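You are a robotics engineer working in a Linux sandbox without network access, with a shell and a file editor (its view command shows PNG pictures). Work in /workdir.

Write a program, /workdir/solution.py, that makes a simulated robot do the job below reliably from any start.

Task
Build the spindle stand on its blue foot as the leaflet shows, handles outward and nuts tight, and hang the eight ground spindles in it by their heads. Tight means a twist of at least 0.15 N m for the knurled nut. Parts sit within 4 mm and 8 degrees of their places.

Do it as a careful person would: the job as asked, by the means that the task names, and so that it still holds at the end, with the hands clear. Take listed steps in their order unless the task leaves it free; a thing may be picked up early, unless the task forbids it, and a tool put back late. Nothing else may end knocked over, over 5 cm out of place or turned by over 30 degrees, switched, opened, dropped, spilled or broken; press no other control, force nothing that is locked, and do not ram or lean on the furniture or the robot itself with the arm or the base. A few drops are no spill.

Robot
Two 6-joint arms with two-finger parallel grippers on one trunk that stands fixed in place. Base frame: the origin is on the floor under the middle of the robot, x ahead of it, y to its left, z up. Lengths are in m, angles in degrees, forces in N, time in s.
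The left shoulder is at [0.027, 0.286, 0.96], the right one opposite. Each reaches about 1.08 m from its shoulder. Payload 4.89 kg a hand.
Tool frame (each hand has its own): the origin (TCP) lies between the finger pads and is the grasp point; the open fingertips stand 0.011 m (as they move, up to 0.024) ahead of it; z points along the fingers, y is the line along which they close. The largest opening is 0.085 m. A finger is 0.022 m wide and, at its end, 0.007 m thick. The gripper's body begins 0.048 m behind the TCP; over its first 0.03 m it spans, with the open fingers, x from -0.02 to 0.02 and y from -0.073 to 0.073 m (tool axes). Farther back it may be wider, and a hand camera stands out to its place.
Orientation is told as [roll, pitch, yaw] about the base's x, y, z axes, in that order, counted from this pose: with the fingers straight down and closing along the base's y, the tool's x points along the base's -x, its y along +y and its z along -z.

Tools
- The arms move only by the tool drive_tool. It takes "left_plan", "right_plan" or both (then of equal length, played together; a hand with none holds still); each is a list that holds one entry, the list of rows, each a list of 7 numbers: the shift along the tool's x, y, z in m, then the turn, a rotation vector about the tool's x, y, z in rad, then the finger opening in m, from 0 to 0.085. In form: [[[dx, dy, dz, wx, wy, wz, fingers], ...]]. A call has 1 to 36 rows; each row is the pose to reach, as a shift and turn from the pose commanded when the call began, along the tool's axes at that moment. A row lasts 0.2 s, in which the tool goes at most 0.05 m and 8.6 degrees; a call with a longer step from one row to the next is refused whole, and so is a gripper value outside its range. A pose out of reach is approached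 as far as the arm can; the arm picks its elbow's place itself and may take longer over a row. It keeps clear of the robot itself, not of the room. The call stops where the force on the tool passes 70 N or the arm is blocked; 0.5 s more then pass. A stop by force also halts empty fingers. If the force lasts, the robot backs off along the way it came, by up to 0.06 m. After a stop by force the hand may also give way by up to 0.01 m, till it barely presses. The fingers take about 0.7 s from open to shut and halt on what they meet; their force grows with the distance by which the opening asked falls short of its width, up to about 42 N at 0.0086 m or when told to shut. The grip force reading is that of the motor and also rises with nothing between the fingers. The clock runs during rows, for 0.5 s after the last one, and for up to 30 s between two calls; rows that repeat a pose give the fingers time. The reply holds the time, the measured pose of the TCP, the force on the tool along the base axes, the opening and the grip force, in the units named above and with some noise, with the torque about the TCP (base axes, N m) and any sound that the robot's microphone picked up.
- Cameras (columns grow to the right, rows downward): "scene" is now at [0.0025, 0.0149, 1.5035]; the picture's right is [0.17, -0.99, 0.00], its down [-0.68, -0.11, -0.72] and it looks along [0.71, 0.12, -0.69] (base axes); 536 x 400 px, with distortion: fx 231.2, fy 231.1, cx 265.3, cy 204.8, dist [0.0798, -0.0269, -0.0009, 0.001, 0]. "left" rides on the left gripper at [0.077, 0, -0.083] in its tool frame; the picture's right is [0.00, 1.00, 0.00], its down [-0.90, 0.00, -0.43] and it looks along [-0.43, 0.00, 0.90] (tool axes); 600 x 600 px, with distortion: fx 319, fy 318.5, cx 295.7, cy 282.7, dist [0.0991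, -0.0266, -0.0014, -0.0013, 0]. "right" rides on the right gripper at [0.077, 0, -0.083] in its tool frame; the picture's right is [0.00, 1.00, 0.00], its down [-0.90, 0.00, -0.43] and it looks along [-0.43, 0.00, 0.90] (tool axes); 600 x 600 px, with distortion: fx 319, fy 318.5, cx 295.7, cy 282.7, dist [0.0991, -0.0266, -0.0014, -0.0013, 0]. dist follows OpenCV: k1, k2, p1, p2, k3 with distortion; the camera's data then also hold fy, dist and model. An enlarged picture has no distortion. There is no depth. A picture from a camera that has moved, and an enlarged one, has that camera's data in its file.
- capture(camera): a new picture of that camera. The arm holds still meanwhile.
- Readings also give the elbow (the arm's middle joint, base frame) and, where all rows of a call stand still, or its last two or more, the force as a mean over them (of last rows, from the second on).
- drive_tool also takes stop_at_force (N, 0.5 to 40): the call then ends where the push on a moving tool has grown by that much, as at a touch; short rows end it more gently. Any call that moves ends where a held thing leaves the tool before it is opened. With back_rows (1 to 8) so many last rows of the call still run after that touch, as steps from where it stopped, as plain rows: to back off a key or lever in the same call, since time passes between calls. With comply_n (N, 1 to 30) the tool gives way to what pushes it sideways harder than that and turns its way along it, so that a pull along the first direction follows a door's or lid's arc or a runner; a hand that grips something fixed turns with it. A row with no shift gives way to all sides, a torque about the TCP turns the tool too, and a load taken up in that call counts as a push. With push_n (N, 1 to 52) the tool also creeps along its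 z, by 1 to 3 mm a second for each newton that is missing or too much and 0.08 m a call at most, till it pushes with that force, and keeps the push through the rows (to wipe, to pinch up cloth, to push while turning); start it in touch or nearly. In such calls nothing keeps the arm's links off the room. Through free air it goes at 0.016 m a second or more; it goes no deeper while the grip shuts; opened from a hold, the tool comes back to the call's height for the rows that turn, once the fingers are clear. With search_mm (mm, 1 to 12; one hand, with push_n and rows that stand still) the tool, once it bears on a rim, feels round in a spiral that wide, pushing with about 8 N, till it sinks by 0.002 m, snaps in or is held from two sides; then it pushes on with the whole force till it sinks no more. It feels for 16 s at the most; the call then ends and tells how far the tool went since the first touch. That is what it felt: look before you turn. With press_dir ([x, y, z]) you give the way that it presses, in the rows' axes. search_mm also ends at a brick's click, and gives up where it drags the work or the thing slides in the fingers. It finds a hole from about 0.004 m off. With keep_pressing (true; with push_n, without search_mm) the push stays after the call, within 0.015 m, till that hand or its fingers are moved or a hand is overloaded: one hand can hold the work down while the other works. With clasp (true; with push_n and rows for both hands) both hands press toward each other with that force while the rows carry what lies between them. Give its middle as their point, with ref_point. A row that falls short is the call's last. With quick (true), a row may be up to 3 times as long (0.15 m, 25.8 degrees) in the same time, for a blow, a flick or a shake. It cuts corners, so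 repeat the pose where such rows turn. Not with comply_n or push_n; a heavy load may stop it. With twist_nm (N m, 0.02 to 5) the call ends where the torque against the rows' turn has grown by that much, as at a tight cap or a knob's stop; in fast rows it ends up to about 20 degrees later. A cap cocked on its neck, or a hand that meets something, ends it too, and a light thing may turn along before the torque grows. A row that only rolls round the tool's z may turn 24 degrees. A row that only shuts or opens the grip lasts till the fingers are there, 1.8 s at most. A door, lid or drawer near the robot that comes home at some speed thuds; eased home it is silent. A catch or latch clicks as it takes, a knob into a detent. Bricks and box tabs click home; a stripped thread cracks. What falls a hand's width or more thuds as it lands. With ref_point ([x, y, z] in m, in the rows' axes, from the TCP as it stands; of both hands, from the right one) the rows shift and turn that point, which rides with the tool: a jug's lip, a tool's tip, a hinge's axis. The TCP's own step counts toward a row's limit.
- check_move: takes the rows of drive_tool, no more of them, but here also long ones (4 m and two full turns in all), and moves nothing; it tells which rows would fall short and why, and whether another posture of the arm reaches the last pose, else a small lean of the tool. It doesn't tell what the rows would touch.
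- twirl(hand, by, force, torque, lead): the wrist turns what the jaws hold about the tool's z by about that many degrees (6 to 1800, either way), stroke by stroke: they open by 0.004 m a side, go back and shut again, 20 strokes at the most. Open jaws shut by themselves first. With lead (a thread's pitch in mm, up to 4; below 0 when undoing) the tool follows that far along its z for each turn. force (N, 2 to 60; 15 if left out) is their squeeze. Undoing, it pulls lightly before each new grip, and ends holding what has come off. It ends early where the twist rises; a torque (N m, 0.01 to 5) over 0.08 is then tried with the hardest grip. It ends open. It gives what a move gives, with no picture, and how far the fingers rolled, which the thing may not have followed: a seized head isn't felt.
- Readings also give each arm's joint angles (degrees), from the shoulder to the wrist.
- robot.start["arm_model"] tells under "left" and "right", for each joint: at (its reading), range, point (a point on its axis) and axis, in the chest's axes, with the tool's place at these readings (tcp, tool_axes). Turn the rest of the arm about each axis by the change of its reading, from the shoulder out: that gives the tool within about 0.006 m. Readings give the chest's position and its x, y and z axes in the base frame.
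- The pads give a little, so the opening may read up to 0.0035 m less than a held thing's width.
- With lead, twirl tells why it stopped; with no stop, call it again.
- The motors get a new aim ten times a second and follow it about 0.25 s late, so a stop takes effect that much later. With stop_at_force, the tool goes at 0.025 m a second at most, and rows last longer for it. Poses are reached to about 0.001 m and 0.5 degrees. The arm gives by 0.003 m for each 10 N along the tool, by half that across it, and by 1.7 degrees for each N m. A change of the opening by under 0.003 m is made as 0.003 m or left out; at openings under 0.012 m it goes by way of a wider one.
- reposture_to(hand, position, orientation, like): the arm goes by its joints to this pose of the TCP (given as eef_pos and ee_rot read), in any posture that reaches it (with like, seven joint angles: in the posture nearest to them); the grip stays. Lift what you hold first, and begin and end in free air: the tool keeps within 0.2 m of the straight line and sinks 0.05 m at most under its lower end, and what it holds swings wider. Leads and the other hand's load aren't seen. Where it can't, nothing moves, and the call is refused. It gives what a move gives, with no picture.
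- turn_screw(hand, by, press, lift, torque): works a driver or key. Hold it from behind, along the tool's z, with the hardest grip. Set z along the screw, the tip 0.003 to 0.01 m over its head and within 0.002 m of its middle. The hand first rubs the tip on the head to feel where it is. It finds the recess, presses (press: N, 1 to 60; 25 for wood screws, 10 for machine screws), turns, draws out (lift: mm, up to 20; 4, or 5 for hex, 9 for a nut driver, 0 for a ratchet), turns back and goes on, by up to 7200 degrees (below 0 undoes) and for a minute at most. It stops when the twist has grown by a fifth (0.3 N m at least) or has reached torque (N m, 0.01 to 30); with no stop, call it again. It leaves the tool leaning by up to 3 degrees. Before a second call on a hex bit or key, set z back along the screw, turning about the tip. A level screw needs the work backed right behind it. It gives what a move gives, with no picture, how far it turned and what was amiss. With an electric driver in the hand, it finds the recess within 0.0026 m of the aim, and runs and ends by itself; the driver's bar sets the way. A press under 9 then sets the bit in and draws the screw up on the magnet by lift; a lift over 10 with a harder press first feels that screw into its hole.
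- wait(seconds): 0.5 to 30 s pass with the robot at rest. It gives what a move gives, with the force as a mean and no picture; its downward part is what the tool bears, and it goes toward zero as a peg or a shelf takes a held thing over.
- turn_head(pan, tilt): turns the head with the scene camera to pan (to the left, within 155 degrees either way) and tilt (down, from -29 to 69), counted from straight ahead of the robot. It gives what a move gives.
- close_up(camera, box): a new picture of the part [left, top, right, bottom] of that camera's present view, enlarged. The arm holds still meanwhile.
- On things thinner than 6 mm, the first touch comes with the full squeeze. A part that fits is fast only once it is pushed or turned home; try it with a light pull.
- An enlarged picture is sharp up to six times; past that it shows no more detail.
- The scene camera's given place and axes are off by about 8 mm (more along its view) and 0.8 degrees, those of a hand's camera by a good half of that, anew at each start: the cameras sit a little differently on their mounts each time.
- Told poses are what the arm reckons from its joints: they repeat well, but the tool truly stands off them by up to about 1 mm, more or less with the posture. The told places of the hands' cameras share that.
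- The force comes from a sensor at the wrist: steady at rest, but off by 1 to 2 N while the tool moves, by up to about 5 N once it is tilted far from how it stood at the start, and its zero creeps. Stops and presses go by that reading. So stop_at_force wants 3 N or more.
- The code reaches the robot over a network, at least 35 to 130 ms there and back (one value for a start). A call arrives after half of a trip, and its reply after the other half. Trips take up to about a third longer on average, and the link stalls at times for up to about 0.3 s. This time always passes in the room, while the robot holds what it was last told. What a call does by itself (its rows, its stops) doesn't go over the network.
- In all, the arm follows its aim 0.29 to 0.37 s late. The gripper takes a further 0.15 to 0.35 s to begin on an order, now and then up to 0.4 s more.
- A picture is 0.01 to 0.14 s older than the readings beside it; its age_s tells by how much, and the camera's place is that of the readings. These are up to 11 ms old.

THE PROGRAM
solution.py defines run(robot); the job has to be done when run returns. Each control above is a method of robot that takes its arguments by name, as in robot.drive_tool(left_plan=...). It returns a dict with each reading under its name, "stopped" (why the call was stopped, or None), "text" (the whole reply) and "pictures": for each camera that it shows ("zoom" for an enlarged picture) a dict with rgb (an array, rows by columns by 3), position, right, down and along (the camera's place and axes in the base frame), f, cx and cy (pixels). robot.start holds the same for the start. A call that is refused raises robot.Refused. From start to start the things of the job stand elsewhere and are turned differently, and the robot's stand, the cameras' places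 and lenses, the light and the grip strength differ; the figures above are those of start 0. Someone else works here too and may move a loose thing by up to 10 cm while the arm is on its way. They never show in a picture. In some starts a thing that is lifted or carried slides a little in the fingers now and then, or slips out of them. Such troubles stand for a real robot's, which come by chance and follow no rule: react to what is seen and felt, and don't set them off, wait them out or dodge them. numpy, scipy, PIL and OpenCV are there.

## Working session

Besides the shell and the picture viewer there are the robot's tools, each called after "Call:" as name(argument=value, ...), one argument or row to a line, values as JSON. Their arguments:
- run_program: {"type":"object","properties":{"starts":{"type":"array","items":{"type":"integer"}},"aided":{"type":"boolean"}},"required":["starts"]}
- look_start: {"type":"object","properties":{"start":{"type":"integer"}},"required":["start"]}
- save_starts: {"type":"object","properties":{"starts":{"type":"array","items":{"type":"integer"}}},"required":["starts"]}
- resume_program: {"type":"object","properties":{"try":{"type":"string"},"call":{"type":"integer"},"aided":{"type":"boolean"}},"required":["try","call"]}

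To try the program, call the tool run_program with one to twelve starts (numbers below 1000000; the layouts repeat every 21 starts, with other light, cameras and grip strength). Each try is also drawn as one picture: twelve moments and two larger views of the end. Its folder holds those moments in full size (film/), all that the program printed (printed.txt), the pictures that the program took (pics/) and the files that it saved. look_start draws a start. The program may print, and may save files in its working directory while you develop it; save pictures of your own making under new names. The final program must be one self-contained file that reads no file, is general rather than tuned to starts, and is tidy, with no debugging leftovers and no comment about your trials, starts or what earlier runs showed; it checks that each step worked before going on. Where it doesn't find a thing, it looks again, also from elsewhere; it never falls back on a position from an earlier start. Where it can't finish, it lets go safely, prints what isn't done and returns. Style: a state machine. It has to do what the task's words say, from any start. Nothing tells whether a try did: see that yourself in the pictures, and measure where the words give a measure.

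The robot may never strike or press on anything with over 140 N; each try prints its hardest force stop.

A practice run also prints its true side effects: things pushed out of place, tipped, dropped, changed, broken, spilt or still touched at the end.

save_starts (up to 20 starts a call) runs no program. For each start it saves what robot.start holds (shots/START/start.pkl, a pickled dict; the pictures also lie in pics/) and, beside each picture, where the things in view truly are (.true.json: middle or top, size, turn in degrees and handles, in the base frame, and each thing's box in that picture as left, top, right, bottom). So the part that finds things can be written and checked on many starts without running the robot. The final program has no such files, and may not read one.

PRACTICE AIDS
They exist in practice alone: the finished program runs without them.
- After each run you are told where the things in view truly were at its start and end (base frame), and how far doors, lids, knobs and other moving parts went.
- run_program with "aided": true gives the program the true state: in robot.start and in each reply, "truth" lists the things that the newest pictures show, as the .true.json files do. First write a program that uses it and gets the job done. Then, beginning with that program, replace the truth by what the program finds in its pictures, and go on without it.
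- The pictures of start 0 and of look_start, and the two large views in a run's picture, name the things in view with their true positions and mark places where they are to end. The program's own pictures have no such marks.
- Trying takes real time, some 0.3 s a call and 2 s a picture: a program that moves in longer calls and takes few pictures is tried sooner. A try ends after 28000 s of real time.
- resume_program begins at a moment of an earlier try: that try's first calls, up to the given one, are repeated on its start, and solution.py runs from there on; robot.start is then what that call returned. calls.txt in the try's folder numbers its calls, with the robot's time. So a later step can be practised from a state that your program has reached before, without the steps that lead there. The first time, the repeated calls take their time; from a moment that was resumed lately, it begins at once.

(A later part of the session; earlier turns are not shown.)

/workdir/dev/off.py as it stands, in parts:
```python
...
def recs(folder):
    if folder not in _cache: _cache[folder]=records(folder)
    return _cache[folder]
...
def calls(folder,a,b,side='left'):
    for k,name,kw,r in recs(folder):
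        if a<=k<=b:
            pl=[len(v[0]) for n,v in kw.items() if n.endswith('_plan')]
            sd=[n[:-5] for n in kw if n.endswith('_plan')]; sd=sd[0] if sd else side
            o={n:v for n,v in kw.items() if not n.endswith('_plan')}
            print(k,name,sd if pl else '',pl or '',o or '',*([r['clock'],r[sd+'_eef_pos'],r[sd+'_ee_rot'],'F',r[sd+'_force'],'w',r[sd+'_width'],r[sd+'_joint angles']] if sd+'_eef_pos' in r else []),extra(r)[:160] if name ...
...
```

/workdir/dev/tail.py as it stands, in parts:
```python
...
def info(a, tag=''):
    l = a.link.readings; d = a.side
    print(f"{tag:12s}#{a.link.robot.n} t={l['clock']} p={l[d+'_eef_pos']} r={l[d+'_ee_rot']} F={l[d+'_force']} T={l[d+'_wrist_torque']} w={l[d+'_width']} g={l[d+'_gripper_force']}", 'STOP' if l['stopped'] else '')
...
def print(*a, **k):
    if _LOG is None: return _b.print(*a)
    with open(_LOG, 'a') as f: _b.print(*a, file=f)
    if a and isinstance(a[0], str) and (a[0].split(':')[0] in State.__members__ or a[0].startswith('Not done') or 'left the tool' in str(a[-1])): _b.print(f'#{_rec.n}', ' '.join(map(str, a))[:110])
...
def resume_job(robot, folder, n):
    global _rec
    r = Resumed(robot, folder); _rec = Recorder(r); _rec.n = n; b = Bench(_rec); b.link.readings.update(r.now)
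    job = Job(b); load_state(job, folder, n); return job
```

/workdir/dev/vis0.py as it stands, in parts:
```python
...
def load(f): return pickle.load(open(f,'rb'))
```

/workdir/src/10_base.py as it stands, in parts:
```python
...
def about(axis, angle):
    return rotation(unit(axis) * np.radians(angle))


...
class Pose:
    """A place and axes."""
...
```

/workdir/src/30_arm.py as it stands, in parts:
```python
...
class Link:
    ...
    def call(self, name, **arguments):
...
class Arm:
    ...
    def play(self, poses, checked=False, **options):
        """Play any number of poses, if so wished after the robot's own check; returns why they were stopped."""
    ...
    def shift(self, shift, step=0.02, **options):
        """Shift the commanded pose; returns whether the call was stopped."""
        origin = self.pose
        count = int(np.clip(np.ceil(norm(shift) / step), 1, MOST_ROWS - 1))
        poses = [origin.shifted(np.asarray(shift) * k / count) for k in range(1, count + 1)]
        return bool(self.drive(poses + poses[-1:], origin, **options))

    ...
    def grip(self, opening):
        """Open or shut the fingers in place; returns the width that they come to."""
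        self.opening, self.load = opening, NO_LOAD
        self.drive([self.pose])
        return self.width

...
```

```bash
cd /workdir && cat dev/tail.py dev/off.py dev/build.sh dev/quick.py dev/all.py dev/ed.py; df -h /workdir | tail -1; nproc; free -g | head -2
```

```text
# ======== development only
import pickle, os, time as _time
np.set_printoptions(precision=4, suppress=True, linewidth=200)
class Recorder:
    def __init__(s, robot):
        s._r = robot; s.start = robot.start; s.Refused = robot.Refused; s.n = 0; s.log = []
        s._save('start', {}, robot.start)
    def _save(s, name, kw, r):
        r = dict(r); pics = {}
        for k, p in r.get('pictures', {}).items():
            p = dict(p); f = f'i{s.n:04d}_{k}.png'; cv2.imwrite(f, p['rgb'][:, :, ::-1]); p['rgb'] = f; pics[k] = p
        r['pictures'] = pics
        with open('rec.pkl', 'ab') as f: pickle.dump((s.n, name, kw, r), f)
    def __getattr__(s, name):
        def f(**kw):
            try: r = getattr(s._r, name)(**kw)
            except s.Refused as e:
                with open('rec.pkl', 'ab') as g: pickle.dump((s.n, 'refused', kw, {'text': str(e)}), g)
                raise
            s.n += 1; s._save(name, kw, r)
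            x = extra(r)
            if x and x != 'every row is in reach' and name not in ('close_up', 'twirl') and (not x.startswith('stopped in row') or '|' in x): print(f'   [{s.n} {name}]', x[:400])
            return r
        return f
def extra(r):
    skip = ('stops so far', 'left_', 'right_', 'clock', 'chest', 'head', 'left joints', 'right joints', 'pictures', 'truth', 'taken')
    return ' | '.join(l for l in r['text'].split('\n') if l and not l.startswith(skip))
def info(a, tag=''):
    l = a.link.readings; d = a.side
    print(f"{tag:12s}#{a.link.robot.n} t={l['clock']} p={l[d+'_eef_pos']} r={l[d+'_ee_rot']} F={l[d+'_force']} T={l[d+'_wrist_torque']} w={l[d+'_width']} g={l[d+'_gripper_force']}", 'STOP' if l['stopped'] else '')
def truth(link, name):
    return [(t['centre'], t['yaw'], t['tilt']) for t in link.readings.get('truth') or [] if name in t['name']]
def records(folder):
    out = []
    with open(f'/workdir/runs/{folder}/rec.pkl', 'rb') as f:
        while True:
            try: out.append(pickle.load(f))
            except EOFError: return out
def with_pics(folder, r):
    r = dict(r); r['pictures'] = {k: dict(p, rgb=cv2.imread(f'/workdir/runs/{folder}/' + p['rgb'])[:, :, ::-1].copy()) for k, p in r['pictures'].items()}
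    return r
class Resumed:
    def __init__(s, robot, folder):
        s._r = robot; s.now = robot.start; s.start = with_pics(folder, records(folder)[0][3]); s.Refused = robot.Refused
    def __getattr__(s, n): return getattr(s._r, n)
def resumed(robot, folder, n):
    r = Resumed(robot, folder); rec = Recorder(r); rec.n = n; link = Link(rec); link.readings.update(r.now)
    return link
_rec = None
import builtins as _b
_LOG = None if os.getcwd() == '/workdir' else 'log.txt'
def print(*a, **k):
    if _LOG is None: return _b.print(*a)
    with open(_LOG, 'a') as f: _b.print(*a, file=f)
    if a and isinstance(a[0], str) and (a[0].split(':')[0] in State.__members__ or a[0].startswith('Not done') or 'left the tool' in str(a[-1])): _b.print(f'#{_rec.n}', ' '.join(map(str, a))[:110])
def note(*a):
    print(f'#{_rec.n if _rec else 0}', *[round(x, 4) if isinstance(x, float) else x for x in a])
def begin(robot):
    global _rec
    _rec = Recorder(robot); return Bench(_rec)
def save(bench, name):
    d = {k: v for k, v in vars(bench).items() if k not in ('link', 'left', 'right')}
    enc = lambda v: ('P', v.p, v.R) if isinstance(v, Pose) else [enc(x) for x in v] if isinstance(v, list) else v
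    d = {k: enc(v) for k, v in d.items()}
    pickle.dump((_rec.n, d, [(a.mount, a.gains, a.opening, a.top) for a in (bench.left, bench.right)]), open(f'state_{name}.pkl', 'wb'))
    print('SAVED', name, _rec.n)
def restore(robot, folder, name):
    global _rec
    n, d, arms = pickle.load(open(f'/workdir/runs/{folder}/state_{name}.pkl', 'rb'))
    r = Resumed(robot, folder); _rec = Recorder(r); _rec.n = n; b = Bench(_rec); b.link.readings.update(r.now)
    dec = lambda v: Pose(v[1], v[2]) if isinstance(v, tuple) and len(v) == 3 and isinstance(v[0], str) else [dec(x) for x in v] if isinstance(v, list) else v
    for k, v in d.items():
        if k != 'top': setattr(b, k, dec(v))
    for a, s in zip((b.left, b.right), arms): a.mount, a.gains, a.opening, a.top = (*s, 0.74)[:4]
    return b
def _enc(v): return ('P', v.p, v.R) if isinstance(v, Pose) else ('S', v.name) if isinstance(v, State) else [_enc(x) for x in v] if isinstance(v, list) else v
def _dec(v):
    if isinstance(v, tuple) and len(v) and isinstance(v[0], str): return Pose(v[1], v[2]) if v[0] == 'P' else State[v[1]]
    return [_dec(x) for x in v] if isinstance(v, list) else v
_t0 = _time.time()
def checkpoint(job):
    b = job.bench
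    d = dict(job={k: _enc(v) for k, v in vars(job).items() if k != 'bench'},
             bench={k: _enc(v) for k, v in vars(b).items() if k not in ('link', 'left', 'right')},
             arms=[(a.mount, a.gains, a.opening, a.top) for a in (b.left, b.right)])
    with open('states.pkl', 'ab') as f: pickle.dump((_rec.n, d), f)
    print(f"== #{_rec.n} {job.state.name} t={b.link.readings['clock']:.0f} real={_time.time()-_t0:.0f} cpu={_time.process_time():.0f}", flush=True)
def states(folder):
    out = []
    with open(f'/workdir/runs/{folder}/states.pkl', 'rb') as f:
        while True:
            try: out.append(pickle.load(f))
            except EOFError: return out
def load_state(job, folder, n):
    d = [d for k, d in states(folder) if k <= n][-1]; b = job.bench
    for k, v in d['job'].items(): setattr(job, k, _dec(v))
    for k, v in d['bench'].items(): setattr(b, k, _dec(v))
    for a, s in zip((b.left, b.right), d['arms']): a.mount, a.gains, a.opening, a.top = s
def resume_job(robot, folder, n):
    global _rec
    r = Resumed(robot, folder); _rec = Recorder(r); _rec.n = n; b = Bench(_rec); b.link.readings.update(r.now)
    job = Job(b); load_state(job, folder, n); return job
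"""offline helpers: exec the sources, load recorded views"""
import glob,sys,time
exec(''.join(open(f).read() for f in sorted(glob.glob('/workdir/src/*.py')))+open('/workdir/dev/tail.py').read())
_cache={}
def recs(folder):
    if folder not in _cache: _cache[folder]=records(folder)
    return _cache[folder]
def view(folder,n,mount=np.zeros(6),side=None):
    acc={}
    for k,name,kw,r in recs(folder):
        acc.update(r)
        if k==n and r.get('pictures'):
            side=side or kw.get('camera'); r=with_pics(folder,acc)
            pic=r['pictures'].get('zoom') or r['pictures'][side]
            if side=='scene': v=View(pic)
            else:
                tool=Pose(r[side+'_eef_pos'],Rotation.from_euler('xyz',r[side+'_ee_rot'],degrees=True).as_matrix()@FINGERS_DOWN)
                v=View(pic,mount,1.0,tool,r[side+'_width'])
            v.reply=r; return v
def oldview(f,mount=np.zeros(6),side='left'):
    pic,r,_=pickle.load(open(f'/workdir/runs/{f}.pkl','rb'))
    tool=Pose(r[side+'_eef_pos'],Rotation.from_euler('xyz',r[side+'_ee_rot'],degrees=True).as_matrix()@FINGERS_DOWN)
    return View(pic,mount,1.0,tool,r[side+'_width'])
def draw(v,items=(),k=1,mask=False,gain=1.3,label=None):
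    im=np.clip(v.image*gain,0,255).astype(np.uint8)
    if mask: im[cv2.morphologyEx(v.clear,cv2.MORPH_GRADIENT,np.ones((2,2),np.uint8))>0]=(0,255,255)
    im=cv2.resize(im,None,fx=k,fy=k,interpolation=cv2.INTER_CUBIC)
    for j,it in enumerate(items):
        P=seen_from(v,it[0],it[1]).placed(it[1]).points if isinstance(it,tuple) else np.reshape(it,(-1,3))
        for u in np.clip(v.project(P),-1e3,1e4): cv2.circle(im,(int(round(((u[0]+.5)*k-.5)*16)),int(round(((u[1]+.5)*k-.5)*16))),16,[(255,0,0),(0,255,0),(255,0,255)][j%3],-1,cv2.LINE_AA,4)
    im=np.ascontiguousarray(im[::-1,::-1])
    if label: cv2.putText(im,str(label),(4,16),0,0.5,(255,255,255),1)
    return im
def show(ims,nc=3,S=None):
    S=S or max(max(i.shape[:2]) for i in ims); a=[]
    for im in ims:
        if im.ndim==2: im=np.dstack([im]*3)
        im=np.clip(im,0,255).astype(np.uint8); k=S/max(im.shape[:2])
        if k!=1: im=cv2.resize(im,None,fx=k,fy=k,interpolation=cv2.INTER_AREA if k<1 else cv2.INTER_CUBIC)
        c=np.zeros((S,S,3),np.uint8); c[:im.shape[0],:im.shape[1]]=im[:S,:S]; a.append(c)
    while len(a)%nc: a.append(np.zeros((S,S,3),np.uint8))
    cv2.imwrite('/workdir/pics/m.png',np.vstack([np.hstack(a[i:i+nc]) for i in range(0,len(a),nc)])[:,:,::-1])
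M0=np.r_[np.array([-2.8112,3.3612,-6.7835])/1000,np.radians([0.3903,0.1759,0.4389])]
def crop(v,items,point,half=30,k=6,gain=1.5):
    im=draw(v,items,k=k,gain=gain); u=v.project(point); x,y=(im.shape[1]-u[0]*k,im.shape[0]-u[1]*k)
    return im[max(0,int(y-half*k)):int(y+half*k),max(0,int(x-half*k)):int(x+half*k)]
def calls(folder,a,b,side='left'):
    for k,name,kw,r in recs(folder):
        if a<=k<=b:
            pl=[len(v[0]) for n,v in kw.items() if n.endswith('_plan')]
            sd=[n[:-5] for n in kw if n.endswith('_plan')]; sd=sd[0] if sd else side
            o={n:v for n,v in kw.items() if not n.endswith('_plan')}
            print(k,name,sd if pl else '',pl or '',o or '',*([r['clock'],r[sd+'_eef_pos'],r[sd+'_ee_rot'],'F',r[sd+'_force'],'w',r[sd+'_width'],r[sd+'_joint angles']] if sd+'_eef_pos' in r else []),extra(r)[:160] if name!='close_up' else '')
def truths(folder,a,b,word=''):
    for k,name,kw,r in recs(folder):
        if a<=k<=b and r.get('truth') and r.get('pictures'):
            print(k,[(t['name'].split()[-1],t['centre'],t['yaw'],t['tilt']) for t in r['truth'] if word in t['name']])
class FakeRobot:
    Refused=Exception
    def __init__(s,folder): s.start=with_pics(folder,recs(folder)[0][3])
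def job_at(folder,n):
    b=Bench(FakeRobot(folder)); job=Job(b); load_state(job,folder,n)
    for k,name,kw,r in recs(folder):
        if k<=n and name!='refused': b.link.readings.update({a:v for a,v in r.items() if a!='pictures'})
    return job
def seen(folder,n):
    """the view of call n with the calibration known then"""
    b=job_at(folder,n).bench; side=[kw['camera'] for k,name,kw,r in recs(folder) if k==n and 'camera' in kw][0]; a=getattr(b,side)
    v=view(folder,n,a.mount); v.image*=a.gains; return v
#!/bin/bash
cd /workdir; cat src/*.py dev/tail.py "$@" > solution.py; python3 -m py_compile solution.py
def quick_tighten(bench, corner):
    arm = bench.left
    bench.link.call("twirl", hand="left", by=200, force=15, torque=TIGHT, lead=1)
    arm.opening = arm.width
    arm.shift(0.04 * Z)
def run(robot):
    globals()['tighten_nut'] = quick_tighten
    real = nut_on_stud
    globals()['nut_on_stud'] = lambda view, seat: None if real(view, seat) is None else 0.0
    Job(begin(robot)).run()
def run(robot):
    Job(begin(robot)).run()
def sub(f,a,b,n=1):
    f='/workdir/src/'+f if '/' not in f else f
    s=open(f).read(); assert s.count(a)>=1,(f,a); assert n!=1 or s.count(a)==1,(f,a,s.count(a)); open(f,'w').write(s.replace(a,b))
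def cut(f,a,b,new):
    """replace from the start of a up to the start of b (None: the end)"""
    f='/workdir/src/'+f; s=open(f).read(); assert s.count(a)==1,(f,a,s.count(a)); i=s.index(a); j=len(s) if b is None else s.index(b,i+1)
    open(f,'w').write(s[:i]+new+s[j:])
/dev/vda        252G  5.7G   76G   8% /
2
               total        used        free      shared  buff/cache   available
Mem:               3           0           3           0           0           3
```

```bash
cd /workdir && python3 - <<'E'
import json,glob
for f in sorted(glob.glob('shots/0/pics/*scene*.true.json')):
    d=json.load(open(f))
    for t in (d if isinstance(d,list) else d.get('things',d)): print(t)
E
ls runs | tail -15; grep -n "twirled\|nut on stud\|TIGHTEN" runs/025_start47/log.txt | head -40
```

```text
{'name': 'stand foot', 'centre': [0.812, 0.118, 0.757], 'size': [0.25, 0.16, 0.034], 'yaw': -110.0, 'tilt': 0, 'foot_top_z': [0.74, 0.774], 'box': [245, 181, 305, 220]}
{'name': 'hole plate', 'centre': [0.883, 0.45, 0.775], 'size': [0.216, 0.128, 0.006], 'yaw': -84.0, 'tilt': 0, 'foot_top_z': [0.772, 0.778], 'box': [189, 170, 233, 188]}
{'name': 'lifting handle', 'centre': [0.703, 0.542, 0.754], 'size': [0.05, 0.124, 0.011], 'yaw': -136.0, 'tilt': 0, 'foot_top_z': [0.749, 0.76], 'box': [167, 194, 194, 208]}
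{'name': 'lifting handle', 'centre': [0.737, 0.363, 0.754], 'size': [0.05, 0.124, 0.011], 'yaw': -84.0, 'tilt': 0, 'foot_top_z': [0.749, 0.76], 'box': [213, 193, 226, 213]}
{'name': 'stand leg', 'centre': [0.77, -0.094, 0.83], 'size': [0.012, 0.012, 0.16], 'yaw': -89.0, 'tilt': 0, 'foot_top_z': [0.75, 0.91], 'box': [319, 183, 327, 208]}
{'name': 'stand leg', 'centre': [0.772, -0.154, 0.83], 'size': [0.012, 0.012, 0.16], 'yaw': -89.0, 'tilt': 0, 'foot_top_z': [0.75, 0.91], 'box': [332, 184, 341, 209]}
{'name': 'stand leg', 'centre': [0.773, -0.214, 0.83], 'size': [0.012, 0.012, 0.16], 'yaw': -89.0, 'tilt': 0, 'foot_top_z': [0.75, 0.91], 'box': [347, 186, 357, 210]}
{'name': 'stand leg', 'centre': [0.775, -0.274, 0.83], 'size': [0.012, 0.012, 0.16], 'yaw': -89.0, 'tilt': 0, 'foot_top_z': [0.75, 0.91], 'box': [361, 187, 373, 212]}
{'name': 'ground spindle', 'centre': [0.89, -0.069, 0.772], 'size': [0.012, 0.012, 0.14], 'yaw': -89.0, 'tilt': 90, 'foot_top_z': [0.766, 0.778], 'box': [314, 180, 316, 199]}
{'name': 'ground spindle', 'centre': [0.89, -0.101, 0.772], 'size': [0.012, 0.012, 0.14], 'yaw': -89.0, 'tilt': 90, 'foot_top_z': [0.766, 0.778], 'box': [320, 181, 323, 195]}
{'name': 'ground spindle', 'centre': [0.891, -0.133, 0.772], 'size': [0.012, 0.012, 0.14], 'yaw': -89.0, 'tilt': 90, 'foot_top_z': [0.766, 0.778], 'box': [327, 182, 330, 201]}
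{'name': 'ground spindle', 'centre': [0.892, -0.165, 0.772], 'size': [0.012, 0.012, 0.14], 'yaw': -89.0, 'tilt': 90, 'foot_top_z': [0.766, 0.778], 'box': [333, 182, 336, 198]}
{'name': 'ground spindle', 'centre': [0.893, -0.197, 0.772], 'size': [0.012, 0.012, 0.14], 'yaw': -89.0, 'tilt': 90, 'foot_top_z': [0.766, 0.778], 'box': [340, 182, 344, 202]}
{'name': 'ground spindle', 'centre': [0.893, -0.229, 0.772], 'size': [0.012, 0.012, 0.14], 'yaw': -89.0, 'tilt': 90, 'foot_top_z': [0.766, 0.778], 'box': [347, 183, 351, 199]}
{'name': 'ground spindle', 'centre': [0.894, -0.261, 0.772], 'size': [0.012, 0.012, 0.14], 'yaw': -89.0, 'tilt': 90, 'foot_top_z': [0.766, 0.778], 'box': [353, 184, 359, 204]}
{'name': 'ground spindle', 'centre': [0.895, -0.293, 0.772], 'size': [0.012, 0.012, 0.14], 'yaw': -89.0, 'tilt': 90, 'foot_top_z': [0.766, 0.778], 'box': [360, 184, 366, 201]}
024_start38
024_start39
024_start40
025_start42
025_start43
025_start44
025_start45
025_start46
025_start47
025_start48
025_start49
025_start50
025_start51
025_start53
025_start58
150:== #334 TIGHTEN_NUT t=544 real=626 cpu=31
151:#335 twirled 1040.0 None [ 1.2555  1.4551 21.8485]
152:#336 twirled 900.0 None [ 0.0555  1.1551 19.8485]
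153:#337 twirled 796.0 the twist at the wrist rose to the torque asked for [ 1.0555  1.1551 18.7485]
154:#338 nut on stud [-0.1344 -0.0181  0.3839] 0.9737
171:== #370 TIGHTEN_NUT t=801 real=1098 cpu=33
172:#371 twirled 1040.0 None [ 1.5983  0.064  21.3485]
173:#372 twirled 900.0 None [ 2.0983 -0.136  19.6485]
174:#373 twirled 900.0 None [ 0.6983  0.064  19.3485]
175:#374 twirled 720.0 None [ 0.0983 -0.036  18.4485]
176:#375 twirled 720.0 None [ 0.4983  0.264  17.0485]
177:#376 nut on stud [ 0.0709 -0.6426  0.5201] 0.9737
179:TIGHTEN_NUT: the nut is not tight
183:#390 nut on stud [-0.2289 -0.3431  0.5011] 0.9211
184:#390 nut on stud [0.0197 0.0392 5.993 ] 0.3816
189:#392 nut on stud [-0.2588 -0.4931  0.9273] 0.9342
190:#392 nut on stud [-0.0657 -0.1759  5.6984] 0.5
196:== #392 TIGHTEN_NUT t=1147 real=1802 cpu=34
198:#396 nut on stud [-0.2033 -0.4383  0.4648] 0.9474
199:#400 twirled 607.0 None [ 1.405   0.2902 18.1485]
200:#401 twirled 689.0 None [ 1.105   0.8902 17.2485]
201:#402 twirled 810.0 the twist at the wrist rose to the torque asked for [ 0.905   0.2902 14.6485]
202:#403 nut on stud [-0.2191 -0.4131  0.1085] 0.9333
219:== #436 TIGHTEN_NUT t=1416 real=2135 cpu=36
220:#437 twirled 1040.0 None [ 1.147   0.3666 19.9485]
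221:#438 twirled 900.0 None [ 1.347   0.5666 18.0485]
222:#439 twirled 754.0 None [ 1.147   1.1666 16.8485]
223:#440 twirled 580.0 the twist at the wrist rose to the torque asked for [ 1.147   0.7666 14.6485]
224:#441 nut on stud [-0.1339 -0.0002  0.5796] 0.9605
253:== #496 TIGHTEN_NUT t=1772 real=2609 cpu=40
254:#497 twirled 1040.0 None [ 0.5233  0.6203 20.4485]
255:#498 twirled 900.0 None [ 1.0233  0.4203 19.4485]
256:#499 twirled 900.0 None [ 0.5233  0.4203 18.0485]
257:#500 twirled 740.0 None [ 0.4233  0.2203 17.6485]
258:#501 twirled 760.0 None [ 0.7233  0.8203 16.7485]
259:#502 nut on stud [-0.0581 -0.4173  0.0389] 0.9737
261:TIGHTEN_NUT: the nut is not tight
265:#516 nut on stud [-0.2305 -0.3015  0.543 ] 0.9211
266:#516 nut on stud [ 0.2592 -0.3412  1.6324] 0.9474
271:#518 nut on stud [-0.2898 -0.4718  1.2075] 0.8947
```

```bash
cd /workdir && python3 - <<'E'
exec(open('dev/off.py').read())
for k,name,kw,r in recs('025_start47'):
    if k in (335,337,373,375,399,400,402): print(k,name,kw if name=='twirl' else '', '\n', r['text'][:900],'\n')
E
grep -h "twirled" runs/025_start4[2356]/log.txt | head -40
```

```text
335 twirl {'hand': 'left', 'by': 1800, 'force': 25, 'torque': 0.24, 'lead': 1} 
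 clock: 609.9
left_eef_pos: [0.7972, 0.3151, 0.9211]
left_ee_rot: [0.3, 0.8, -147.5]
left_force: [-0.3, -0.4, -0.2]
left_mean force: [-0.17, -0.34, -0.19]
left_wrist_torque: [0.11, -0.05, 0.02]
left_width: 0.0326
left_gripper_force: 0.0
left_joint angles: [-2.2, 37.9, 0.0, 72.1, 110.7, 90.2, -149.7]
left_elbow: [0.3211, 0.423, 1.295]
right_eef_pos: [0.4791, -0.4192, 1.0797]
right_ee_rot: [0.1, -0.2, -0.2]
right_force: [0.8, 0.6, 0.3]
right_mean force: [0.82, 0.69, 0.29]
right_wrist_torque: [-0.08, 0.09, 0.0]
right_width: 0.0851
right_gripper_force: 0.1
right_joint angles: [-18.6, -12.5, 0.0, 110.3, 98.0, 89.9, -18.4]
right_elbow: [-0.025, -0.3841, 1.3749]
chest position: [-0.0001, 0.0001, 0.9599]
chest axes: [[1.0, 0.0, 0.0], [0.0, 1.0, 0.0], [0.0, 0.0, 1.0]]
head pan, tilt: [13.7, 44.8]
fingers rolled: 1040.0
strokes: 7 

337 twirl {'hand': 'left', 'by': 1800, 'force': 25, 'torque': 0.24, 'lead': 1} 
 clock: 750.6
left_eef_pos: [0.797, 0.3148, 0.918]
left_ee_rot: [-0.2, -0.7, -16.1]
left_force: [-0.4, -0.2, -0.1]
left_mean force: [-0.25, -0.15, -0.02]
left_wrist_torque: [0.05, -0.05, 0.0]
left_width: 0.0339
left_gripper_force: 0.1
left_joint angles: [-2.4, 38.0, 0.0, 72.3, 110.9, 89.6, -18.5]
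left_elbow: [0.322, 0.424, 1.295]
right_eef_pos: [0.4791, -0.4192, 1.0797]
right_ee_rot: [0.1, -0.2, -0.2]
right_force: [0.7, 0.7, 0.1]
right_mean force: [0.75, 0.74, 0.35]
right_wrist_torque: [-0.1, 0.07, -0.01]
right_width: 0.0851
right_gripper_force: 0.2
right_joint angles: [-18.6, -12.5, 0.0, 110.3, 98.0, 89.9, -18.4]
right_elbow: [-0.025, -0.3841, 1.3749]
chest position: [-0.0001, 0.0001, 0.9599]
chest axes: [[1.0, 0.0, 0.0], [0.0, 1.0, 0.0], [0.0, 0.0, 1.0]]
head pan, tilt: [13.7, 44.8]
fingers rolled: 796.0
strokes: 7
stopped: the twist at the wrist rose to the torque asked for 

373 twirl {'hand': 'left', 'by': 1800, 'force': 25, 'torque': 0.24, 'lead': 1} 
 clock: 999.7
left_eef_pos: [0.7903, 0.1247, 0.9186]
left_ee_rot: [-0.8, -1.0, -162.2]
left_force: [-0.2, -0.6, -0.4]
left_mean force: [-0.27, -0.88, -0.28]
left_wrist_torque: [0.13, 0.02, 0.0]
left_width: 0.0326
left_gripper_force: 0.1
left_joint angles: [12.3, 45.2, 0.0, 59.0, 102.9, 90.1, -150.0]
left_elbow: [0.353, 0.3489, 1.2591]
right_eef_pos: [0.4783, -0.4193, 1.0792]
right_ee_rot: [0.1, -0.1, -0.3]
right_force: [-0.2, 0.4, -0.3]
right_mean force: [-0.08, 0.25, -0.48]
right_wrist_torque: [-0.05, -0.05, -0.02]
right_width: 0.0851
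right_gripper_force: 0.1
right_joint angles: [-18.7, -12.6, 0.0, 110.4, 97.9, 89.9, -18.3]
right_elbow: [-0.025, -0.3838, 1.3749]
chest position: [-0.0001, 0.0001, 0.9599]
chest axes: [[1.0, 0.0, 0.0], [0.0, 1.0, 0.0], [0.0, 0.0, 1.0]]
head pan, tilt: [13.7, 44.8]
fingers rolled: 900.0
strokes: 6 

375 twirl {'hand': 'left', 'by': 1800, 'force': 25, 'torque': 0.24, 'lead': 1} 
 clock: 1123.2
left_eef_pos: [0.7901, 0.1249, 0.9163]
left_ee_rot: [-0.2, -0.7, -162.4]
left_force: [0.0, -0.6, -0.1]
left_mean force: [-0.1, -0.6, -0.17]
left_wrist_torque: [0.14, 0.01, 0.0]
left_width: 0.0333
left_gripper_force: 0.0
left_joint angles: [12.1, 44.9, 0.0, 60.0, 104.3, 89.8, -150.2]
left_elbow: [0.352, 0.3501, 1.2609]
right_eef_pos: [0.4783, -0.4193, 1.0792]
right_ee_rot: [0.1, -0.1, -0.3]
right_force: [-0.1, 0.4, -0.6]
right_mean force: [-0.04, 0.18, -0.42]
right_wrist_torque: [-0.06, -0.03, -0.03]
right_width: 0.0851
right_gripper_force: 0.0
right_joint angles: [-18.7, -12.6, 0.0, 110.4, 97.9, 89.9, -18.4]
right_elbow: [-0.025, -0.3838, 1.3749]
chest position: [-0.0001, 0.0001, 0.9599]
chest axes: [[1.0, 0.0, 0.0], [0.0, 1.0, 0.0], [0.0, 0.0, 1.0]]
head pan, tilt: [13.7, 44.8]
fingers rolled: 720.0
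strokes: 6 

399 drive_tool  
 clock: 1154.8
left_eef_pos: [0.7898, 0.1251, 0.918]
left_ee_rot: [0.1, 0.2, -21.9]
left_force: [0.5, 0.4, 0.1]
left_mean force: [0.36, 0.06, 0.14]
left_wrist_torque: [0.16, 0.01, 0.03]
left_width: 0.0218
left_gripper_force: 23.0
left_joint angles: [12.2, 44.5, 0.0, 60.7, 105.0, 90.1, -9.7]
left_elbow: [0.3501, 0.3501, 1.263]
right_eef_pos: [0.4786, -0.4197, 1.0797]
right_ee_rot: [0.2, 0.2, -0.1]
right_force: [0.3, -0.1, 0.9]
right_mean force: [0.29, -0.13, 0.8]
right_wrist_torque: [0.0, 0.02, -0.02]
right_width: 0.0851
right_gripper_force: 0.1
right_joint angles: [-18.7, -12.4, 0.0, 110.2, 97.6, 89.9, -18.6]
right_elbow: [-0.0239, -0.384, 1.3751]
left joints allow a turn about the tool's z of: [160.0, -180.0]
chest position: [-0.0001, 0.0001, 0.9599]
chest axes: [[1.0, 0.0, 0.0], [0.0, 1.0, 0.0], [0.0, 0.0, 1.0]]
head pan, tilt: [13.7, 44.8] 

400 twirl {'hand': 'left', 'by': 1800, 'force': 25, 'torque': 0.24, 'lead': 1} 
 clock: 1219.0
left_eef_pos: [0.7905, 0.125, 0.9174]
left_ee_rot: [-0.1, -0.1, -28.1]
left_force: [0.1, -0.4, -0.2]
left_mean force: [0.08, -0.52, -0.2]
left_wrist_torque: [0.08, 0.04, 0.03]
left_width: 0.0326
left_gripper_force: 0.1
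left_joint angles: [12.2, 44.5, 0.0, 60.9, 105.5, 89.9, -15.9]
left_elbow: [0.3501, 0.3501, 1.263]
right_eef_pos: [0.4786, -0.4198, 1.0797]
right_ee_rot: [0.2, 0.2, -0.1]
right_force: [0.2, -0.3, 0.9]
right_mean force: [0.28, -0.23, 0.79]
right_wrist_torque: [0.03, 0.03, -0.01]
right_width: 0.0851
right_gripper_force: 0.1
right_joint angles: [-18.7, -12.4, 0.0, 110.2, 97.6, 89.9, -18.6]
right_elbow: [-0.0239, -0.384, 1.3751]
chest position: [-0.0001, 0.0001, 0.9599]
chest axes: [[1.0, 0.0, 0.0], [0.0, 1.0, 0.0], [0.0, 0.0, 1.0]]
head pan, tilt: [13.7, 44.8]
fingers rolled: 607.0
strokes: 7 

402 twirl {'hand': 'left', 'by': 1800, 'force': 25, 'torque': 0.24, 'lead': 1} 
 clock: 1361.9
left_eef_pos: [0.79, 0.125, 0.9139]
left_ee_rot: [0.3, -0.4, -33.8]
left_force: [0.4, -0.3, 0.1]
left_mean force: [0.4, -0.51, 0.04]
left_wrist_torque: [0.08, 0.11, 0.01]
left_width: 0.0323
left_gripper_force: 0.0
left_joint angles: [12.3, 44.4, 0.0, 61.7, 106.6, 90.1, -21.5]
left_elbow: [0.3491, 0.35, 1.264]
right_eef_pos: [0.4786, -0.4198, 1.0797]
right_ee_rot: [0.2, 0.2, -0.1]
right_force: [0.2, -0.3, 0.7]
right_mean force: [0.29, -0.37, 0.65]
right_wrist_torque: [0.05, 0.02, -0.01]
right_width: 0.0851
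right_gripper_force: 0.1
right_joint angles: [-18.7, -12.4, 0.0, 110.2, 97.6, 89.9, -18.6]
right_elbow: [-0.0239, -0.384, 1.3751]
chest position: [-0.0001, 0.0001, 0.9599]
chest axes: [[1.0, 0.0, 0.0], [0.0, 1.0, 0.0], [0.0, 0.0, 1.0]]
head pan, tilt: [13.7, 44.8]
fingers rolled: 810.0
strokes: 8
stopped: the twist at the wrist rose to the torque asked for 

#304 twirled 1040.0 None [ 0.0356  1.2035 21.2367]
#305 twirled 900.0 None [ 0.1356  1.3035 18.2367]
#306 twirled 250.0 the twist at the wrist rose to the torque asked for [-0.8644  1.4035 18.7367]
#341 twirled 1040.0 None [-1.2725  1.8493 21.4367]
#342 twirled 900.0 None [-1.4725  1.3493 19.2367]
#343 twirled 243.0 the twist at the wrist rose to the torque asked for [-1.5725  1.0493 19.0367]
#378 twirled 1040.0 None [-0.4706  1.6029 22.2367]
#379 twirled 900.0 None [-1.0706  1.8029 20.7367]
#380 twirled 269.0 the twist at the wrist rose to the torque asked for [-0.1706  1.7029 20.6367]
#439 twirled 1040.0 None [-1.0802  1.8398 20.9367]
#440 twirled 900.0 None [-0.6802  1.5398 17.9367]
#441 twirled 250.0 the twist at the wrist rose to the torque asked for [-0.9802  1.8398 18.0367]
#373 twirled 1040.0 None [ 0.9108 -1.987  20.9374]
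#374 twirled 900.0 None [ 0.1108 -1.087  18.7374]
#375 twirled 228.0 the twist at the wrist rose to the torque asked for [ 0.5108 -2.587  18.5374]
#410 twirled 1040.0 None [ 0.5892 -0.6214 21.1374]
#411 twirled 900.0 None [ 1.1892 -2.0214 18.2374]
#412 twirled 228.0 the twist at the wrist rose to the torque asked for [ 0.2892 -1.2214 18.5374]
#491 twirled 1040.0 None [-0.3843 -1.3486 19.8374]
#492 twirled 900.0 None [ 0.5157 -1.8486 18.0374]
#493 twirled 228.0 the twist at the wrist rose to the torque asked for [ 0.7157 -1.8486 18.0374]
#586 twirled 1040.0 None [ 1.7348 -1.8054 20.0374]
#587 twirled 900.0 None [ 1.2348 -1.6054 18.2374]
#588 twirled 227.0 the twist at the wrist rose to the torque asked for [ 1.2348 -2.0054 18.0374]
#320 twirled 1040.0 None [ 0.8155 -0.6171 21.6697]
#321 twirled 900.0 None [ 0.0155  0.8829 19.1697]
#322 twirled 325.0 the twist at the wrist rose to the torque asked for [ 1.5155  1.8829 18.5697]
#357 twirled 1040.0 None [ 0.0199  0.642  21.1697]
#358 twirled 900.0 None [-0.3801  1.942  18.6697]
#359 twirled 483.0 the twist at the wrist rose to the torque asked for [-0.3801  1.242  17.7697]
#409 twirled 1040.0 None [ 1.1616  2.4267 19.8697]
#410 twirled 900.0 None [ 0.9616  3.1267 18.2697]
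#411 twirled 255.0 the twist at the wrist rose to the torque asked for [ 1.2616  3.1267 17.9697]
#443 twirled 1040.0 None [ 0.7147  0.983  20.9697]
#444 twirled 900.0 None [ 1.1147  3.183  18.9697]
#445 twirled 616.0 None [ 0.1147  2.983  18.1697]
#446 twirled 538.0 the twist at the wrist rose to the torque asked for [ 0.0147  2.883  17.3697]
#310 twirled 1040.0 None [-1.7994 -0.0852 20.6815]
#311 twirled 900.0 None [-2.1994  0.3148 18.2815]
#312 twirled 228.0 the twist at the wrist rose to the torque asked for [-1.9994  0.2148 17.2815]
```

```bash
cd /workdir && cat > dev/x1.py <<'E'
def run(robot):
    job = resume_job(robot, '025_start47', 373); b = job.bench; a = b.left
    a.opening = 0.032
    def roll(deg, step, **o):
        p = a.pose; n = int(np.ceil(abs(deg)/step))
        return a.play([p @ Pose([0,0,0], about(Z, deg*k/n)) for k in range(1,n+1)] + [p @ Pose([0,0,0], about(Z, deg))]*2, **o)
    info(a,'start')
    roll(-100, 8); info(a,'back')
    a.grip(0); info(a,'grip')
    for k in range(10):
        s = roll(3, 1); info(a, f'roll{k}')
    b.link.call('wait', seconds=1.0); info(a,'wait')
    b.link.call('wait', seconds=3.0); info(a,'wait')
    s = roll(30, 2, twist_nm=0.1); info(a,'more'); print(s)
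    a.grip(0.032); info(a,'open')
    roll(-60, 8); info(a,'back')
    for tw, step in ((0.15, 1.5), (0.2, 1.5), (0.24, 1.5), (0.3, 1.5), (0.2, 4)):
        a.grip(0); info(a,'grip')
        s = roll(45, step, twist_nm=tw); info(a,f'tw{tw}'); print(s, '|', b.link.readings['text'][-300:])
        a.grip(0.032); info(a,'open')
        roll(-30, 8); info(a,'back')
    a.shift(0.04*Z)
E
dev/build.sh dev/x1.py; python3 - <<'E'
exec(open('/workdir/dev/off.py').read())
calls('025_start47',368,376)
E
```

```text
368 drive_tool left [2]  798.0 [0.7894, 0.1254, 0.9341] [-0.1, 0.0, -22.1] F [-0.3, -0.3, -0.5] w 0.0221 [12.2, 43.7, 0.0, 59.8, 103.5, 89.9, -10.0] 
369 drive_tool left [2]  799.1 [0.7894, 0.1254, 0.9341] [-0.1, 0.0, -22.1] F [-0.4, -0.5, -0.3] w 0.0221 [12.2, 43.7, 0.0, 59.8, 103.5, 89.9, -10.0] 
370 drive_tool left [7] {'stop_at_force': 5} 801.1 [0.7903, 0.125, 0.9227] [0.0, -0.1, -22.1] F [0.0, -1.0, 0.9] w 0.0218 [12.2, 44.2, 0.0, 60.5, 104.9, 89.9, -10.0] stopped in row 7 (left hand): the force on the tool changed by as much as was asked; the commanded pose now lies on the row's line, as far along as the tool got
371 twirl   {'hand': 'left', 'by': 1800, 'force': 25, 'torque': 0.24, 'lead': 1} 867.1 [0.7912, 0.1247, 0.9206] [-0.1, -0.6, -162.1] F [-0.4, -0.3, 0.0] w 0.0326 [12.1, 44.9, 0.0, 59.5, 103.8, 89.8, -150.0] fingers rolled: 1040.0 | strokes: 7
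372 twirl   {'hand': 'left', 'by': 1800, 'force': 25, 'torque': 0.24, 'lead': 1} 931.6 [0.7917, 0.1245, 0.9189] [-0.8, -1.2, -161.8] F [-0.9, -0.1, -0.2] w 0.0326 [12.3, 45.5, 0.0, 58.4, 102.5, 90.1, -149.5] fingers rolled: 900.0 | strokes: 6
373 twirl   {'hand': 'left', 'by': 1800, 'force': 25, 'torque': 0.24, 'lead': 1} 999.7 [0.7903, 0.1247, 0.9186] [-0.8, -1.0, -162.2] F [-0.2, -0.6, -0.4] w 0.0326 [12.3, 45.2, 0.0, 59.0, 102.9, 90.1, -150.0] fingers rolled: 900.0 | strokes: 6
374 twirl   {'hand': 'left', 'by': 1800, 'force': 25, 'torque': 0.24, 'lead': 1} 1061.4 [0.7897, 0.1246, 0.9177] [-0.6, -1.0, -162.2] F [-0.2, -0.6, -0.6] w 0.0333 [12.2, 45.1, 0.0, 59.4, 103.3, 90.0, -150.0] fingers rolled: 720.0 | strokes: 6
375 twirl   {'hand': 'left', 'by': 1800, 'force': 25, 'torque': 0.24, 'lead': 1} 1123.2 [0.7901, 0.1249, 0.9163] [-0.2, -0.7, -162.4] F [0.0, -0.6, -0.1] w 0.0333 [12.1, 44.9, 0.0, 60.0, 104.3, 89.8, -150.2] fingers rolled: 720.0 | strokes: 6
376 close_up   {'camera': 'left', 'box': [240, 312, 340, 412]} 
```

Call:
resume_program(
  try="025_start47",
  call=373,
  aided=true,
)

```text
start 47: the program ran to its end; ended at 1079 s after 38 calls; force stops 0; side effects: none; picture: runs/026_start47/film.png
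truly, at the start (base frame, m): stand foot middle [0.824, 0.244, 0.757], turned 16.0 degrees; hole plate middle [0.894, 0.516, 0.775], turned -94.0 degrees; lifting handle middle [0.667, 0.63, 0.753], turned -6.0 degrees; lifting handle middle [0.787, 0.509, 0.754], turned 177.0 degrees; stand leg middle [0.765, 0.01, 0.83], turned -90.0 degrees; stand leg middle [0.765, -0.05, 0.83], turned -90.0 degrees; stand leg middle [0.765, -0.11, 0.83], turned -90.0 degrees; stand leg middle [0.765, -0.17, 0.83], turned -90.0 degrees; ground spindle middle [0.885, 0.032, 0.772], turned -90.0 degrees; ground spindle middle [0.885, 0.0, 0.772], turned -90.0 degrees; ground spindle middle [0.885, -0.032, 0.772], turned -90.0 degrees; ground spindle middle [0.885, -0.064, 0.772], turned -90.0 degrees; ground spindle middle [0.885, -0.096, 0.772], turned -90.0 degrees; ground spindle middle [0.885, -0.128, 0.772], turned -90.0 degrees; ground spindle middle [0.885, -0.16, 0.772], turned -90.0 degrees; ground spindle middle [0.885, -0.192, 0.772], turned -90.0 degrees
truly, at the end (base frame, m): stand foot middle [0.744, 0.222, 0.757], turned 88.0 degrees; hole plate middle [0.744, 0.222, 0.877], turned -92.0 degrees; lifting handle middle [0.747, 0.333, 0.884], turned 88.0 degrees; lifting handle middle [0.74, 0.112, 0.884], turned -92.0 degrees; stand leg middle [0.797, 0.315, 0.824], turned -4.0 degrees; stand leg middle [0.79, 0.125, 0.824], turned -4.0 degrees; stand leg middle [0.697, 0.318, 0.824], turned -2.0 degrees; stand leg middle [0.69, 0.129, 0.824], turned -92.0 degrees; ground spindle middle [0.885, 0.032, 0.772], turned -90.0 degrees; ground spindle middle [0.885, 0.0, 0.772], turned -90.0 degrees; ground spindle middle [0.885, -0.032, 0.772], turned -90.0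 degrees; ground spindle middle [0.885, -0.064, 0.772], turned -90.0 degrees; ground spindle middle [0.885, -0.096, 0.772], turned -90.0 degrees; ground spindle middle [0.885, -0.128, 0.772], turned -90.0 degrees; ground spindle middle [0.885, -0.16, 0.772], turned -90.0 degrees; ground spindle middle [0.885, -0.192, 0.772], turned -90.0 degrees
```

```bash
cd /workdir && cut -c1-230 runs/026_start47/log.txt | head -70
```

```text
start       #373 t=999.7 p=[0.7904, 0.1247, 0.9187] r=[-0.8, -1.0, -162.2] F=[-0.2, -0.6, -0.4] T=[0.13, 0.02, 0.0] w=0.0326 g=0.0 
back        #374 t=1003.5 p=[0.7903, 0.1252, 0.9182] r=[-1.2, 0.9, -62.0] F=[-0.6, -0.5, -0.3] T=[0.1, -0.08, 0.03] w=0.0326 g=0.0 
grip        #375 t=1005.0 p=[0.7904, 0.1252, 0.9181] r=[-1.2, 0.9, -62.0] F=[0.3, 0.2, -0.3] T=[0.06, -0.04, 0.04] w=0.0221 g=22.9 
roll0       #376 t=1006.7 p=[0.7903, 0.1253, 0.9181] r=[-1.0, 0.9, -65.1] F=[-0.5, -0.6, -0.6] T=[0.16, -0.07, 0.1] w=0.0221 g=23.0 
roll1       #377 t=1008.4 p=[0.7903, 0.1253, 0.9181] r=[-0.9, 1.0, -67.8] F=[-0.3, -0.4, -0.2] T=[0.13, -0.05, 0.1] w=0.0221 g=23.0 
roll2       #378 t=1010.1 p=[0.7902, 0.1254, 0.918] r=[-0.8, 1.1, -71.2] F=[-0.7, -0.3, -0.2] T=[0.1, -0.08, 0.09] w=0.0221 g=23.2 
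roll3       #379 t=1011.8 p=[0.7903, 0.1254, 0.918] r=[-1.0, 0.8, -74.1] F=[-0.6, -0.5, -0.7] T=[0.07, -0.08, 0.04] w=0.0218 g=23.3 
roll4       #380 t=1013.6 p=[0.7903, 0.1255, 0.918] r=[-0.9, 0.8, -77.2] F=[-0.4, -0.3, -0.3] T=[0.12, -0.06, -0.01] w=0.0218 g=22.9 
roll5       #381 t=1015.3 p=[0.7904, 0.1255, 0.918] r=[-1.1, 0.9, -80.0] F=[-0.6, -0.2, -0.6] T=[0.14, -0.09, 0.08] w=0.0211 g=22.5 
roll6       #382 t=1017.0 p=[0.7904, 0.1256, 0.918] r=[-0.9, 0.9, -82.8] F=[-0.6, -0.3, -0.8] T=[0.12, -0.08, 0.12] w=0.0211 g=23.2 
roll7       #383 t=1018.7 p=[0.7905, 0.1253, 0.918] r=[-1.1, 0.7, -85.7] F=[-0.8, -0.5, -0.3] T=[0.05, -0.11, 0.17] w=0.0218 g=22.8 
roll8       #384 t=1020.4 p=[0.7906, 0.1254, 0.9179] r=[-1.2, 0.6, -88.9] F=[-0.7, -0.1, -0.4] T=[0.05, -0.21, 0.13] w=0.0218 g=23.1 
roll9       #385 t=1022.1 p=[0.7905, 0.1255, 0.9179] r=[-1.1, 0.7, -91.9] F=[-0.4, -0.7, -0.4] T=[0.14, -0.05, 0.15] w=0.0221 g=23.2 
wait        #386 t=1023.7 p=[0.7905, 0.1255, 0.9179] r=[-1.1, 0.7, -91.9] F=[-0.7, -0.8, -0.4] T=[0.16, -0.1, 0.11] w=0.0221 g=23.1 
wait        #387 t=1027.2 p=[0.7905, 0.1255, 0.9179] r=[-1.1, 0.6, -91.9] F=[-0.4, -0.6, -0.5] T=[0.12, -0.06, 0.11] w=0.0221 g=22.2 
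more        #388 t=1030.8 p=[0.7905, 0.1249, 0.9178] r=[-1.0, 0.0, -115.2] F=[-0.6, -1.1, -0.3] T=[0.12, -0.06, -0.06] w=0.0218 g=22.6 STOP
stopped in row 14 (left hand): the torque grew by the amount asked; the commanded pose is now the measured one
open        #389 t=1032.1 p=[0.7905, 0.1249, 0.9178] r=[-1.0, 0.0, -114.6] F=[-0.1, -0.5, -0.6] T=[0.13, 0.0, 0.0] w=0.0317 g=0.0 
back        #390 t=1034.8 p=[0.7905, 0.125, 0.9176] r=[-0.7, 1.1, -54.8] F=[-0.1, -0.4, -0.9] T=[0.08, 0.01, 0.0] w=0.0317 g=0.0 
grip        #391 t=1036.2 p=[0.7904, 0.1249, 0.9176] r=[-0.7, 1.1, -54.8] F=[-0.7, -0.8, -0.5] T=[0.09, 0.01, 0.01] w=0.0211 g=23.7 
tw0.15      #392 t=1037.2 p=[0.7904, 0.1249, 0.9176] r=[-0.6, 1.1, -55.5] F=[-0.6, -0.9, -0.3] T=[0.17, -0.07, -0.05] w=0.0218 g=23.2 STOP
stopped in row 3 (left hand): the torque grew by the amount asked; the commanded pose is now the measured one | nts allow a turn about the tool's z of: [130.0, -210.0]
chest position: [-0.0001, 0.0001, 0.9599]
chest axes: [[1.0, 0.0, 0.0], [0.0, 1.0, 0.0], [0.0, 0.0, 1.0]]
head pan, tilt: [13.7, 44.8]
stopped in row 3 (left hand): the torque grew by the amount asked; the commanded pose is now the measured one
open        #393 t=1038.5 p=[0.7904, 0.1249, 0.9176] r=[-0.6, 1.1, -55.4] F=[-0.6, -0.7, -0.4] T=[0.16, -0.07, 0.02] w=0.0317 g=0.1 
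back        #394 t=1040.4 p=[0.7903, 0.1249, 0.9176] r=[0.0, 1.1, -25.3] F=[-0.6, -0.4, -0.9] T=[0.11, -0.07, 0.01] w=0.0317 g=0.0 
grip        #395 t=1041.7 p=[0.7903, 0.1248, 0.9176] r=[0.0, 1.1, -25.3] F=[-0.8, -0.8, -0.5] T=[0.1, -0.07, 0.01] w=0.0218 g=22.8 
tw0.2       #396 t=1042.8 p=[0.7902, 0.1248, 0.9176] r=[0.0, 1.1, -26.4] F=[-0.6, -0.2, -0.4] T=[0.07, -0.05, -0.04] w=0.0218 g=23.4 STOP
stopped in row 3 (left hand): the torque grew by the amount asked; the commanded pose is now the measured one | nts allow a turn about the tool's z of: [160.0, -180.0]
chest position: [-0.0001, 0.0001, 0.9599]
chest axes: [[1.0, 0.0, 0.0], [0.0, 1.0, 0.0], [0.0, 0.0, 1.0]]
head pan, tilt: [13.7, 44.8]
stopped in row 3 (left hand): the torque grew by the amount asked; the commanded pose is now the measured one
open        #397 t=1044.1 p=[0.7902, 0.1248, 0.9176] r=[0.0, 1.1, -26.0] F=[-0.5, -0.1, -0.7] T=[0.05, -0.04, 0.01] w=0.0317 g=0.1 
back        #398 t=1046.0 p=[0.7902, 0.1249, 0.9177] r=[0.5, 0.7, 4.0] F=[-0.7, -0.8, -0.4] T=[0.15, -0.1, 0.0] w=0.0317 g=0.0 
grip        #399 t=1047.3 p=[0.7902, 0.1247, 0.9177] r=[0.4, 0.7, 4.0] F=[-0.4, -1.4, -0.4] T=[0.08, -0.06, 0.01] w=0.0218 g=22.5 
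tw0.24      #400 t=1054.3 p=[0.7905, 0.1247, 0.9176] r=[0.0, 1.0, -27.8] F=[-0.7, -0.3, -0.5] T=[0.12, -0.05, 0.01] w=0.0218 g=22.8 STOP
stopped in row 23 (left hand): the torque grew by the amount asked; the commanded pose is now the measured one | ts allow a turn about the tool's z of: [160.0, -190.0]
chest position: [-0.0001, 0.0001, 0.9599]
chest axes: [[1.0, 0.0, 0.0], [0.0, 1.0, 0.0], [0.0, 0.0, 1.0]]
head pan, tilt: [13.7, 44.8]
stopped in row 23 (left hand): the torque grew by the amount asked; the commanded pose is now the measured one
open        #401 t=1055.6 p=[0.7905, 0.1247, 0.9176] r=[0.0, 1.0, -27.8] F=[-0.5, -0.6, -0.3] T=[0.14, -0.05, 0.02] w=0.0317 g=0.0 
back        #402 t=1057.5 p=[0.7904, 0.1248, 0.9176] r=[0.5, 0.7, 2.0] F=[-0.2, -0.7, -0.5] T=[0.14, -0.02, 0.01] w=0.0317 g=0.1 
grip        #403 t=1058.9 p=[0.7904, 0.1247, 0.9177] r=[0.5, 0.7, 2.5] F=[-0.2, -0.8, -0.1] T=[0.09, -0.04, 0.03] w=0.0218 g=22.9 
tw0.3       #404 t=1067.6 p=[0.7906, 0.1245, 0.9176] r=[0.0, 0.9, -42.4] F=[-0.4, -0.8, -0.2] T=[0.15, -0.02, 0.11] w=0.0221 g=22.4 
None | ht_joint angles: [-18.7, -12.6, 0.0, 110.4, 97.9, 89.9, -18.3]
right_elbow: [-0.0248, -0.3839, 1.375]
left joints allow a turn about the tool's z of: [140.0, -200.0]
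chest position: [-0.0001, 0.0001, 0.9599]
chest axes: [[1.0, 0.0, 0.0], [0.0, 1.0, 0.0], [0.0, 0.0, 1.0]]
head pan, tilt: [13.7, 44.8]
open        #405 t=1069.1 p=[0.7907, 0.1245, 0.9176] r=[0.0, 0.9, -43.0] F=[0.0, -0.4, -0.2] T=[0.1, 0.02, 0.03] w=0.032 g=0.0 
back        #406 t=1071.0 p=[0.7907, 0.1246, 0.9175] r=[0.3, 1.0, -12.6] F=[-0.4, -0.8, -0.6] T=[0.13, -0.04, 0.0] w=0.032 g=0.0 
grip        #407 t=1072.5 p=[0.7907, 0.1247, 0.9176] r=[0.3, 1.0, -12.6] F=[-0.3, 0.1, -0.5] T=[0.08, -0.04, 0.02] w=0.0221 g=22.7 
tw0.2       #408 t=1074.7 p=[0.7907, 0.1246, 0.9175] r=[0.2, 1.0, -27.8] F=[-0.4, -0.3, -0.7] T=[0.08, -0.04, -0.02] w=0.0218 g=22.8 STOP
stopped in row 5 (left hand): the torque grew by the amount asked; the commanded pose is now the measured one | nts allow a turn about the tool's z of: [160.0, -190.0]
chest position: [-0.0001, 0.0001, 0.9599]
chest axes: [[1.0, 0.0, 0.0], [0.0, 1.0, 0.0], [0.0, 0.0, 1.0]]
head pan, tilt: [13.7, 44.8]
stopped in row 5 (left hand): the torque grew by the amount asked; the commanded pose is now the measured one
open        #409 t=1076.0 p=[0.7907, 0.1246, 0.9175] r=[0.2, 1.0, -27.8] F=[-0.2, -0.4, -0.5] T=[0.09, -0.03, 0.03] w=0.0317 g=0.2 
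back        #410 t=1078.0 p=[0.7907, 0.1247, 0.9175] r=[0.8, 0.8, 2.2] F=[0.0, -0.5, -0.5] T=[0.13, 0.02, 0.02] w=0.0317 g=0.1 
```

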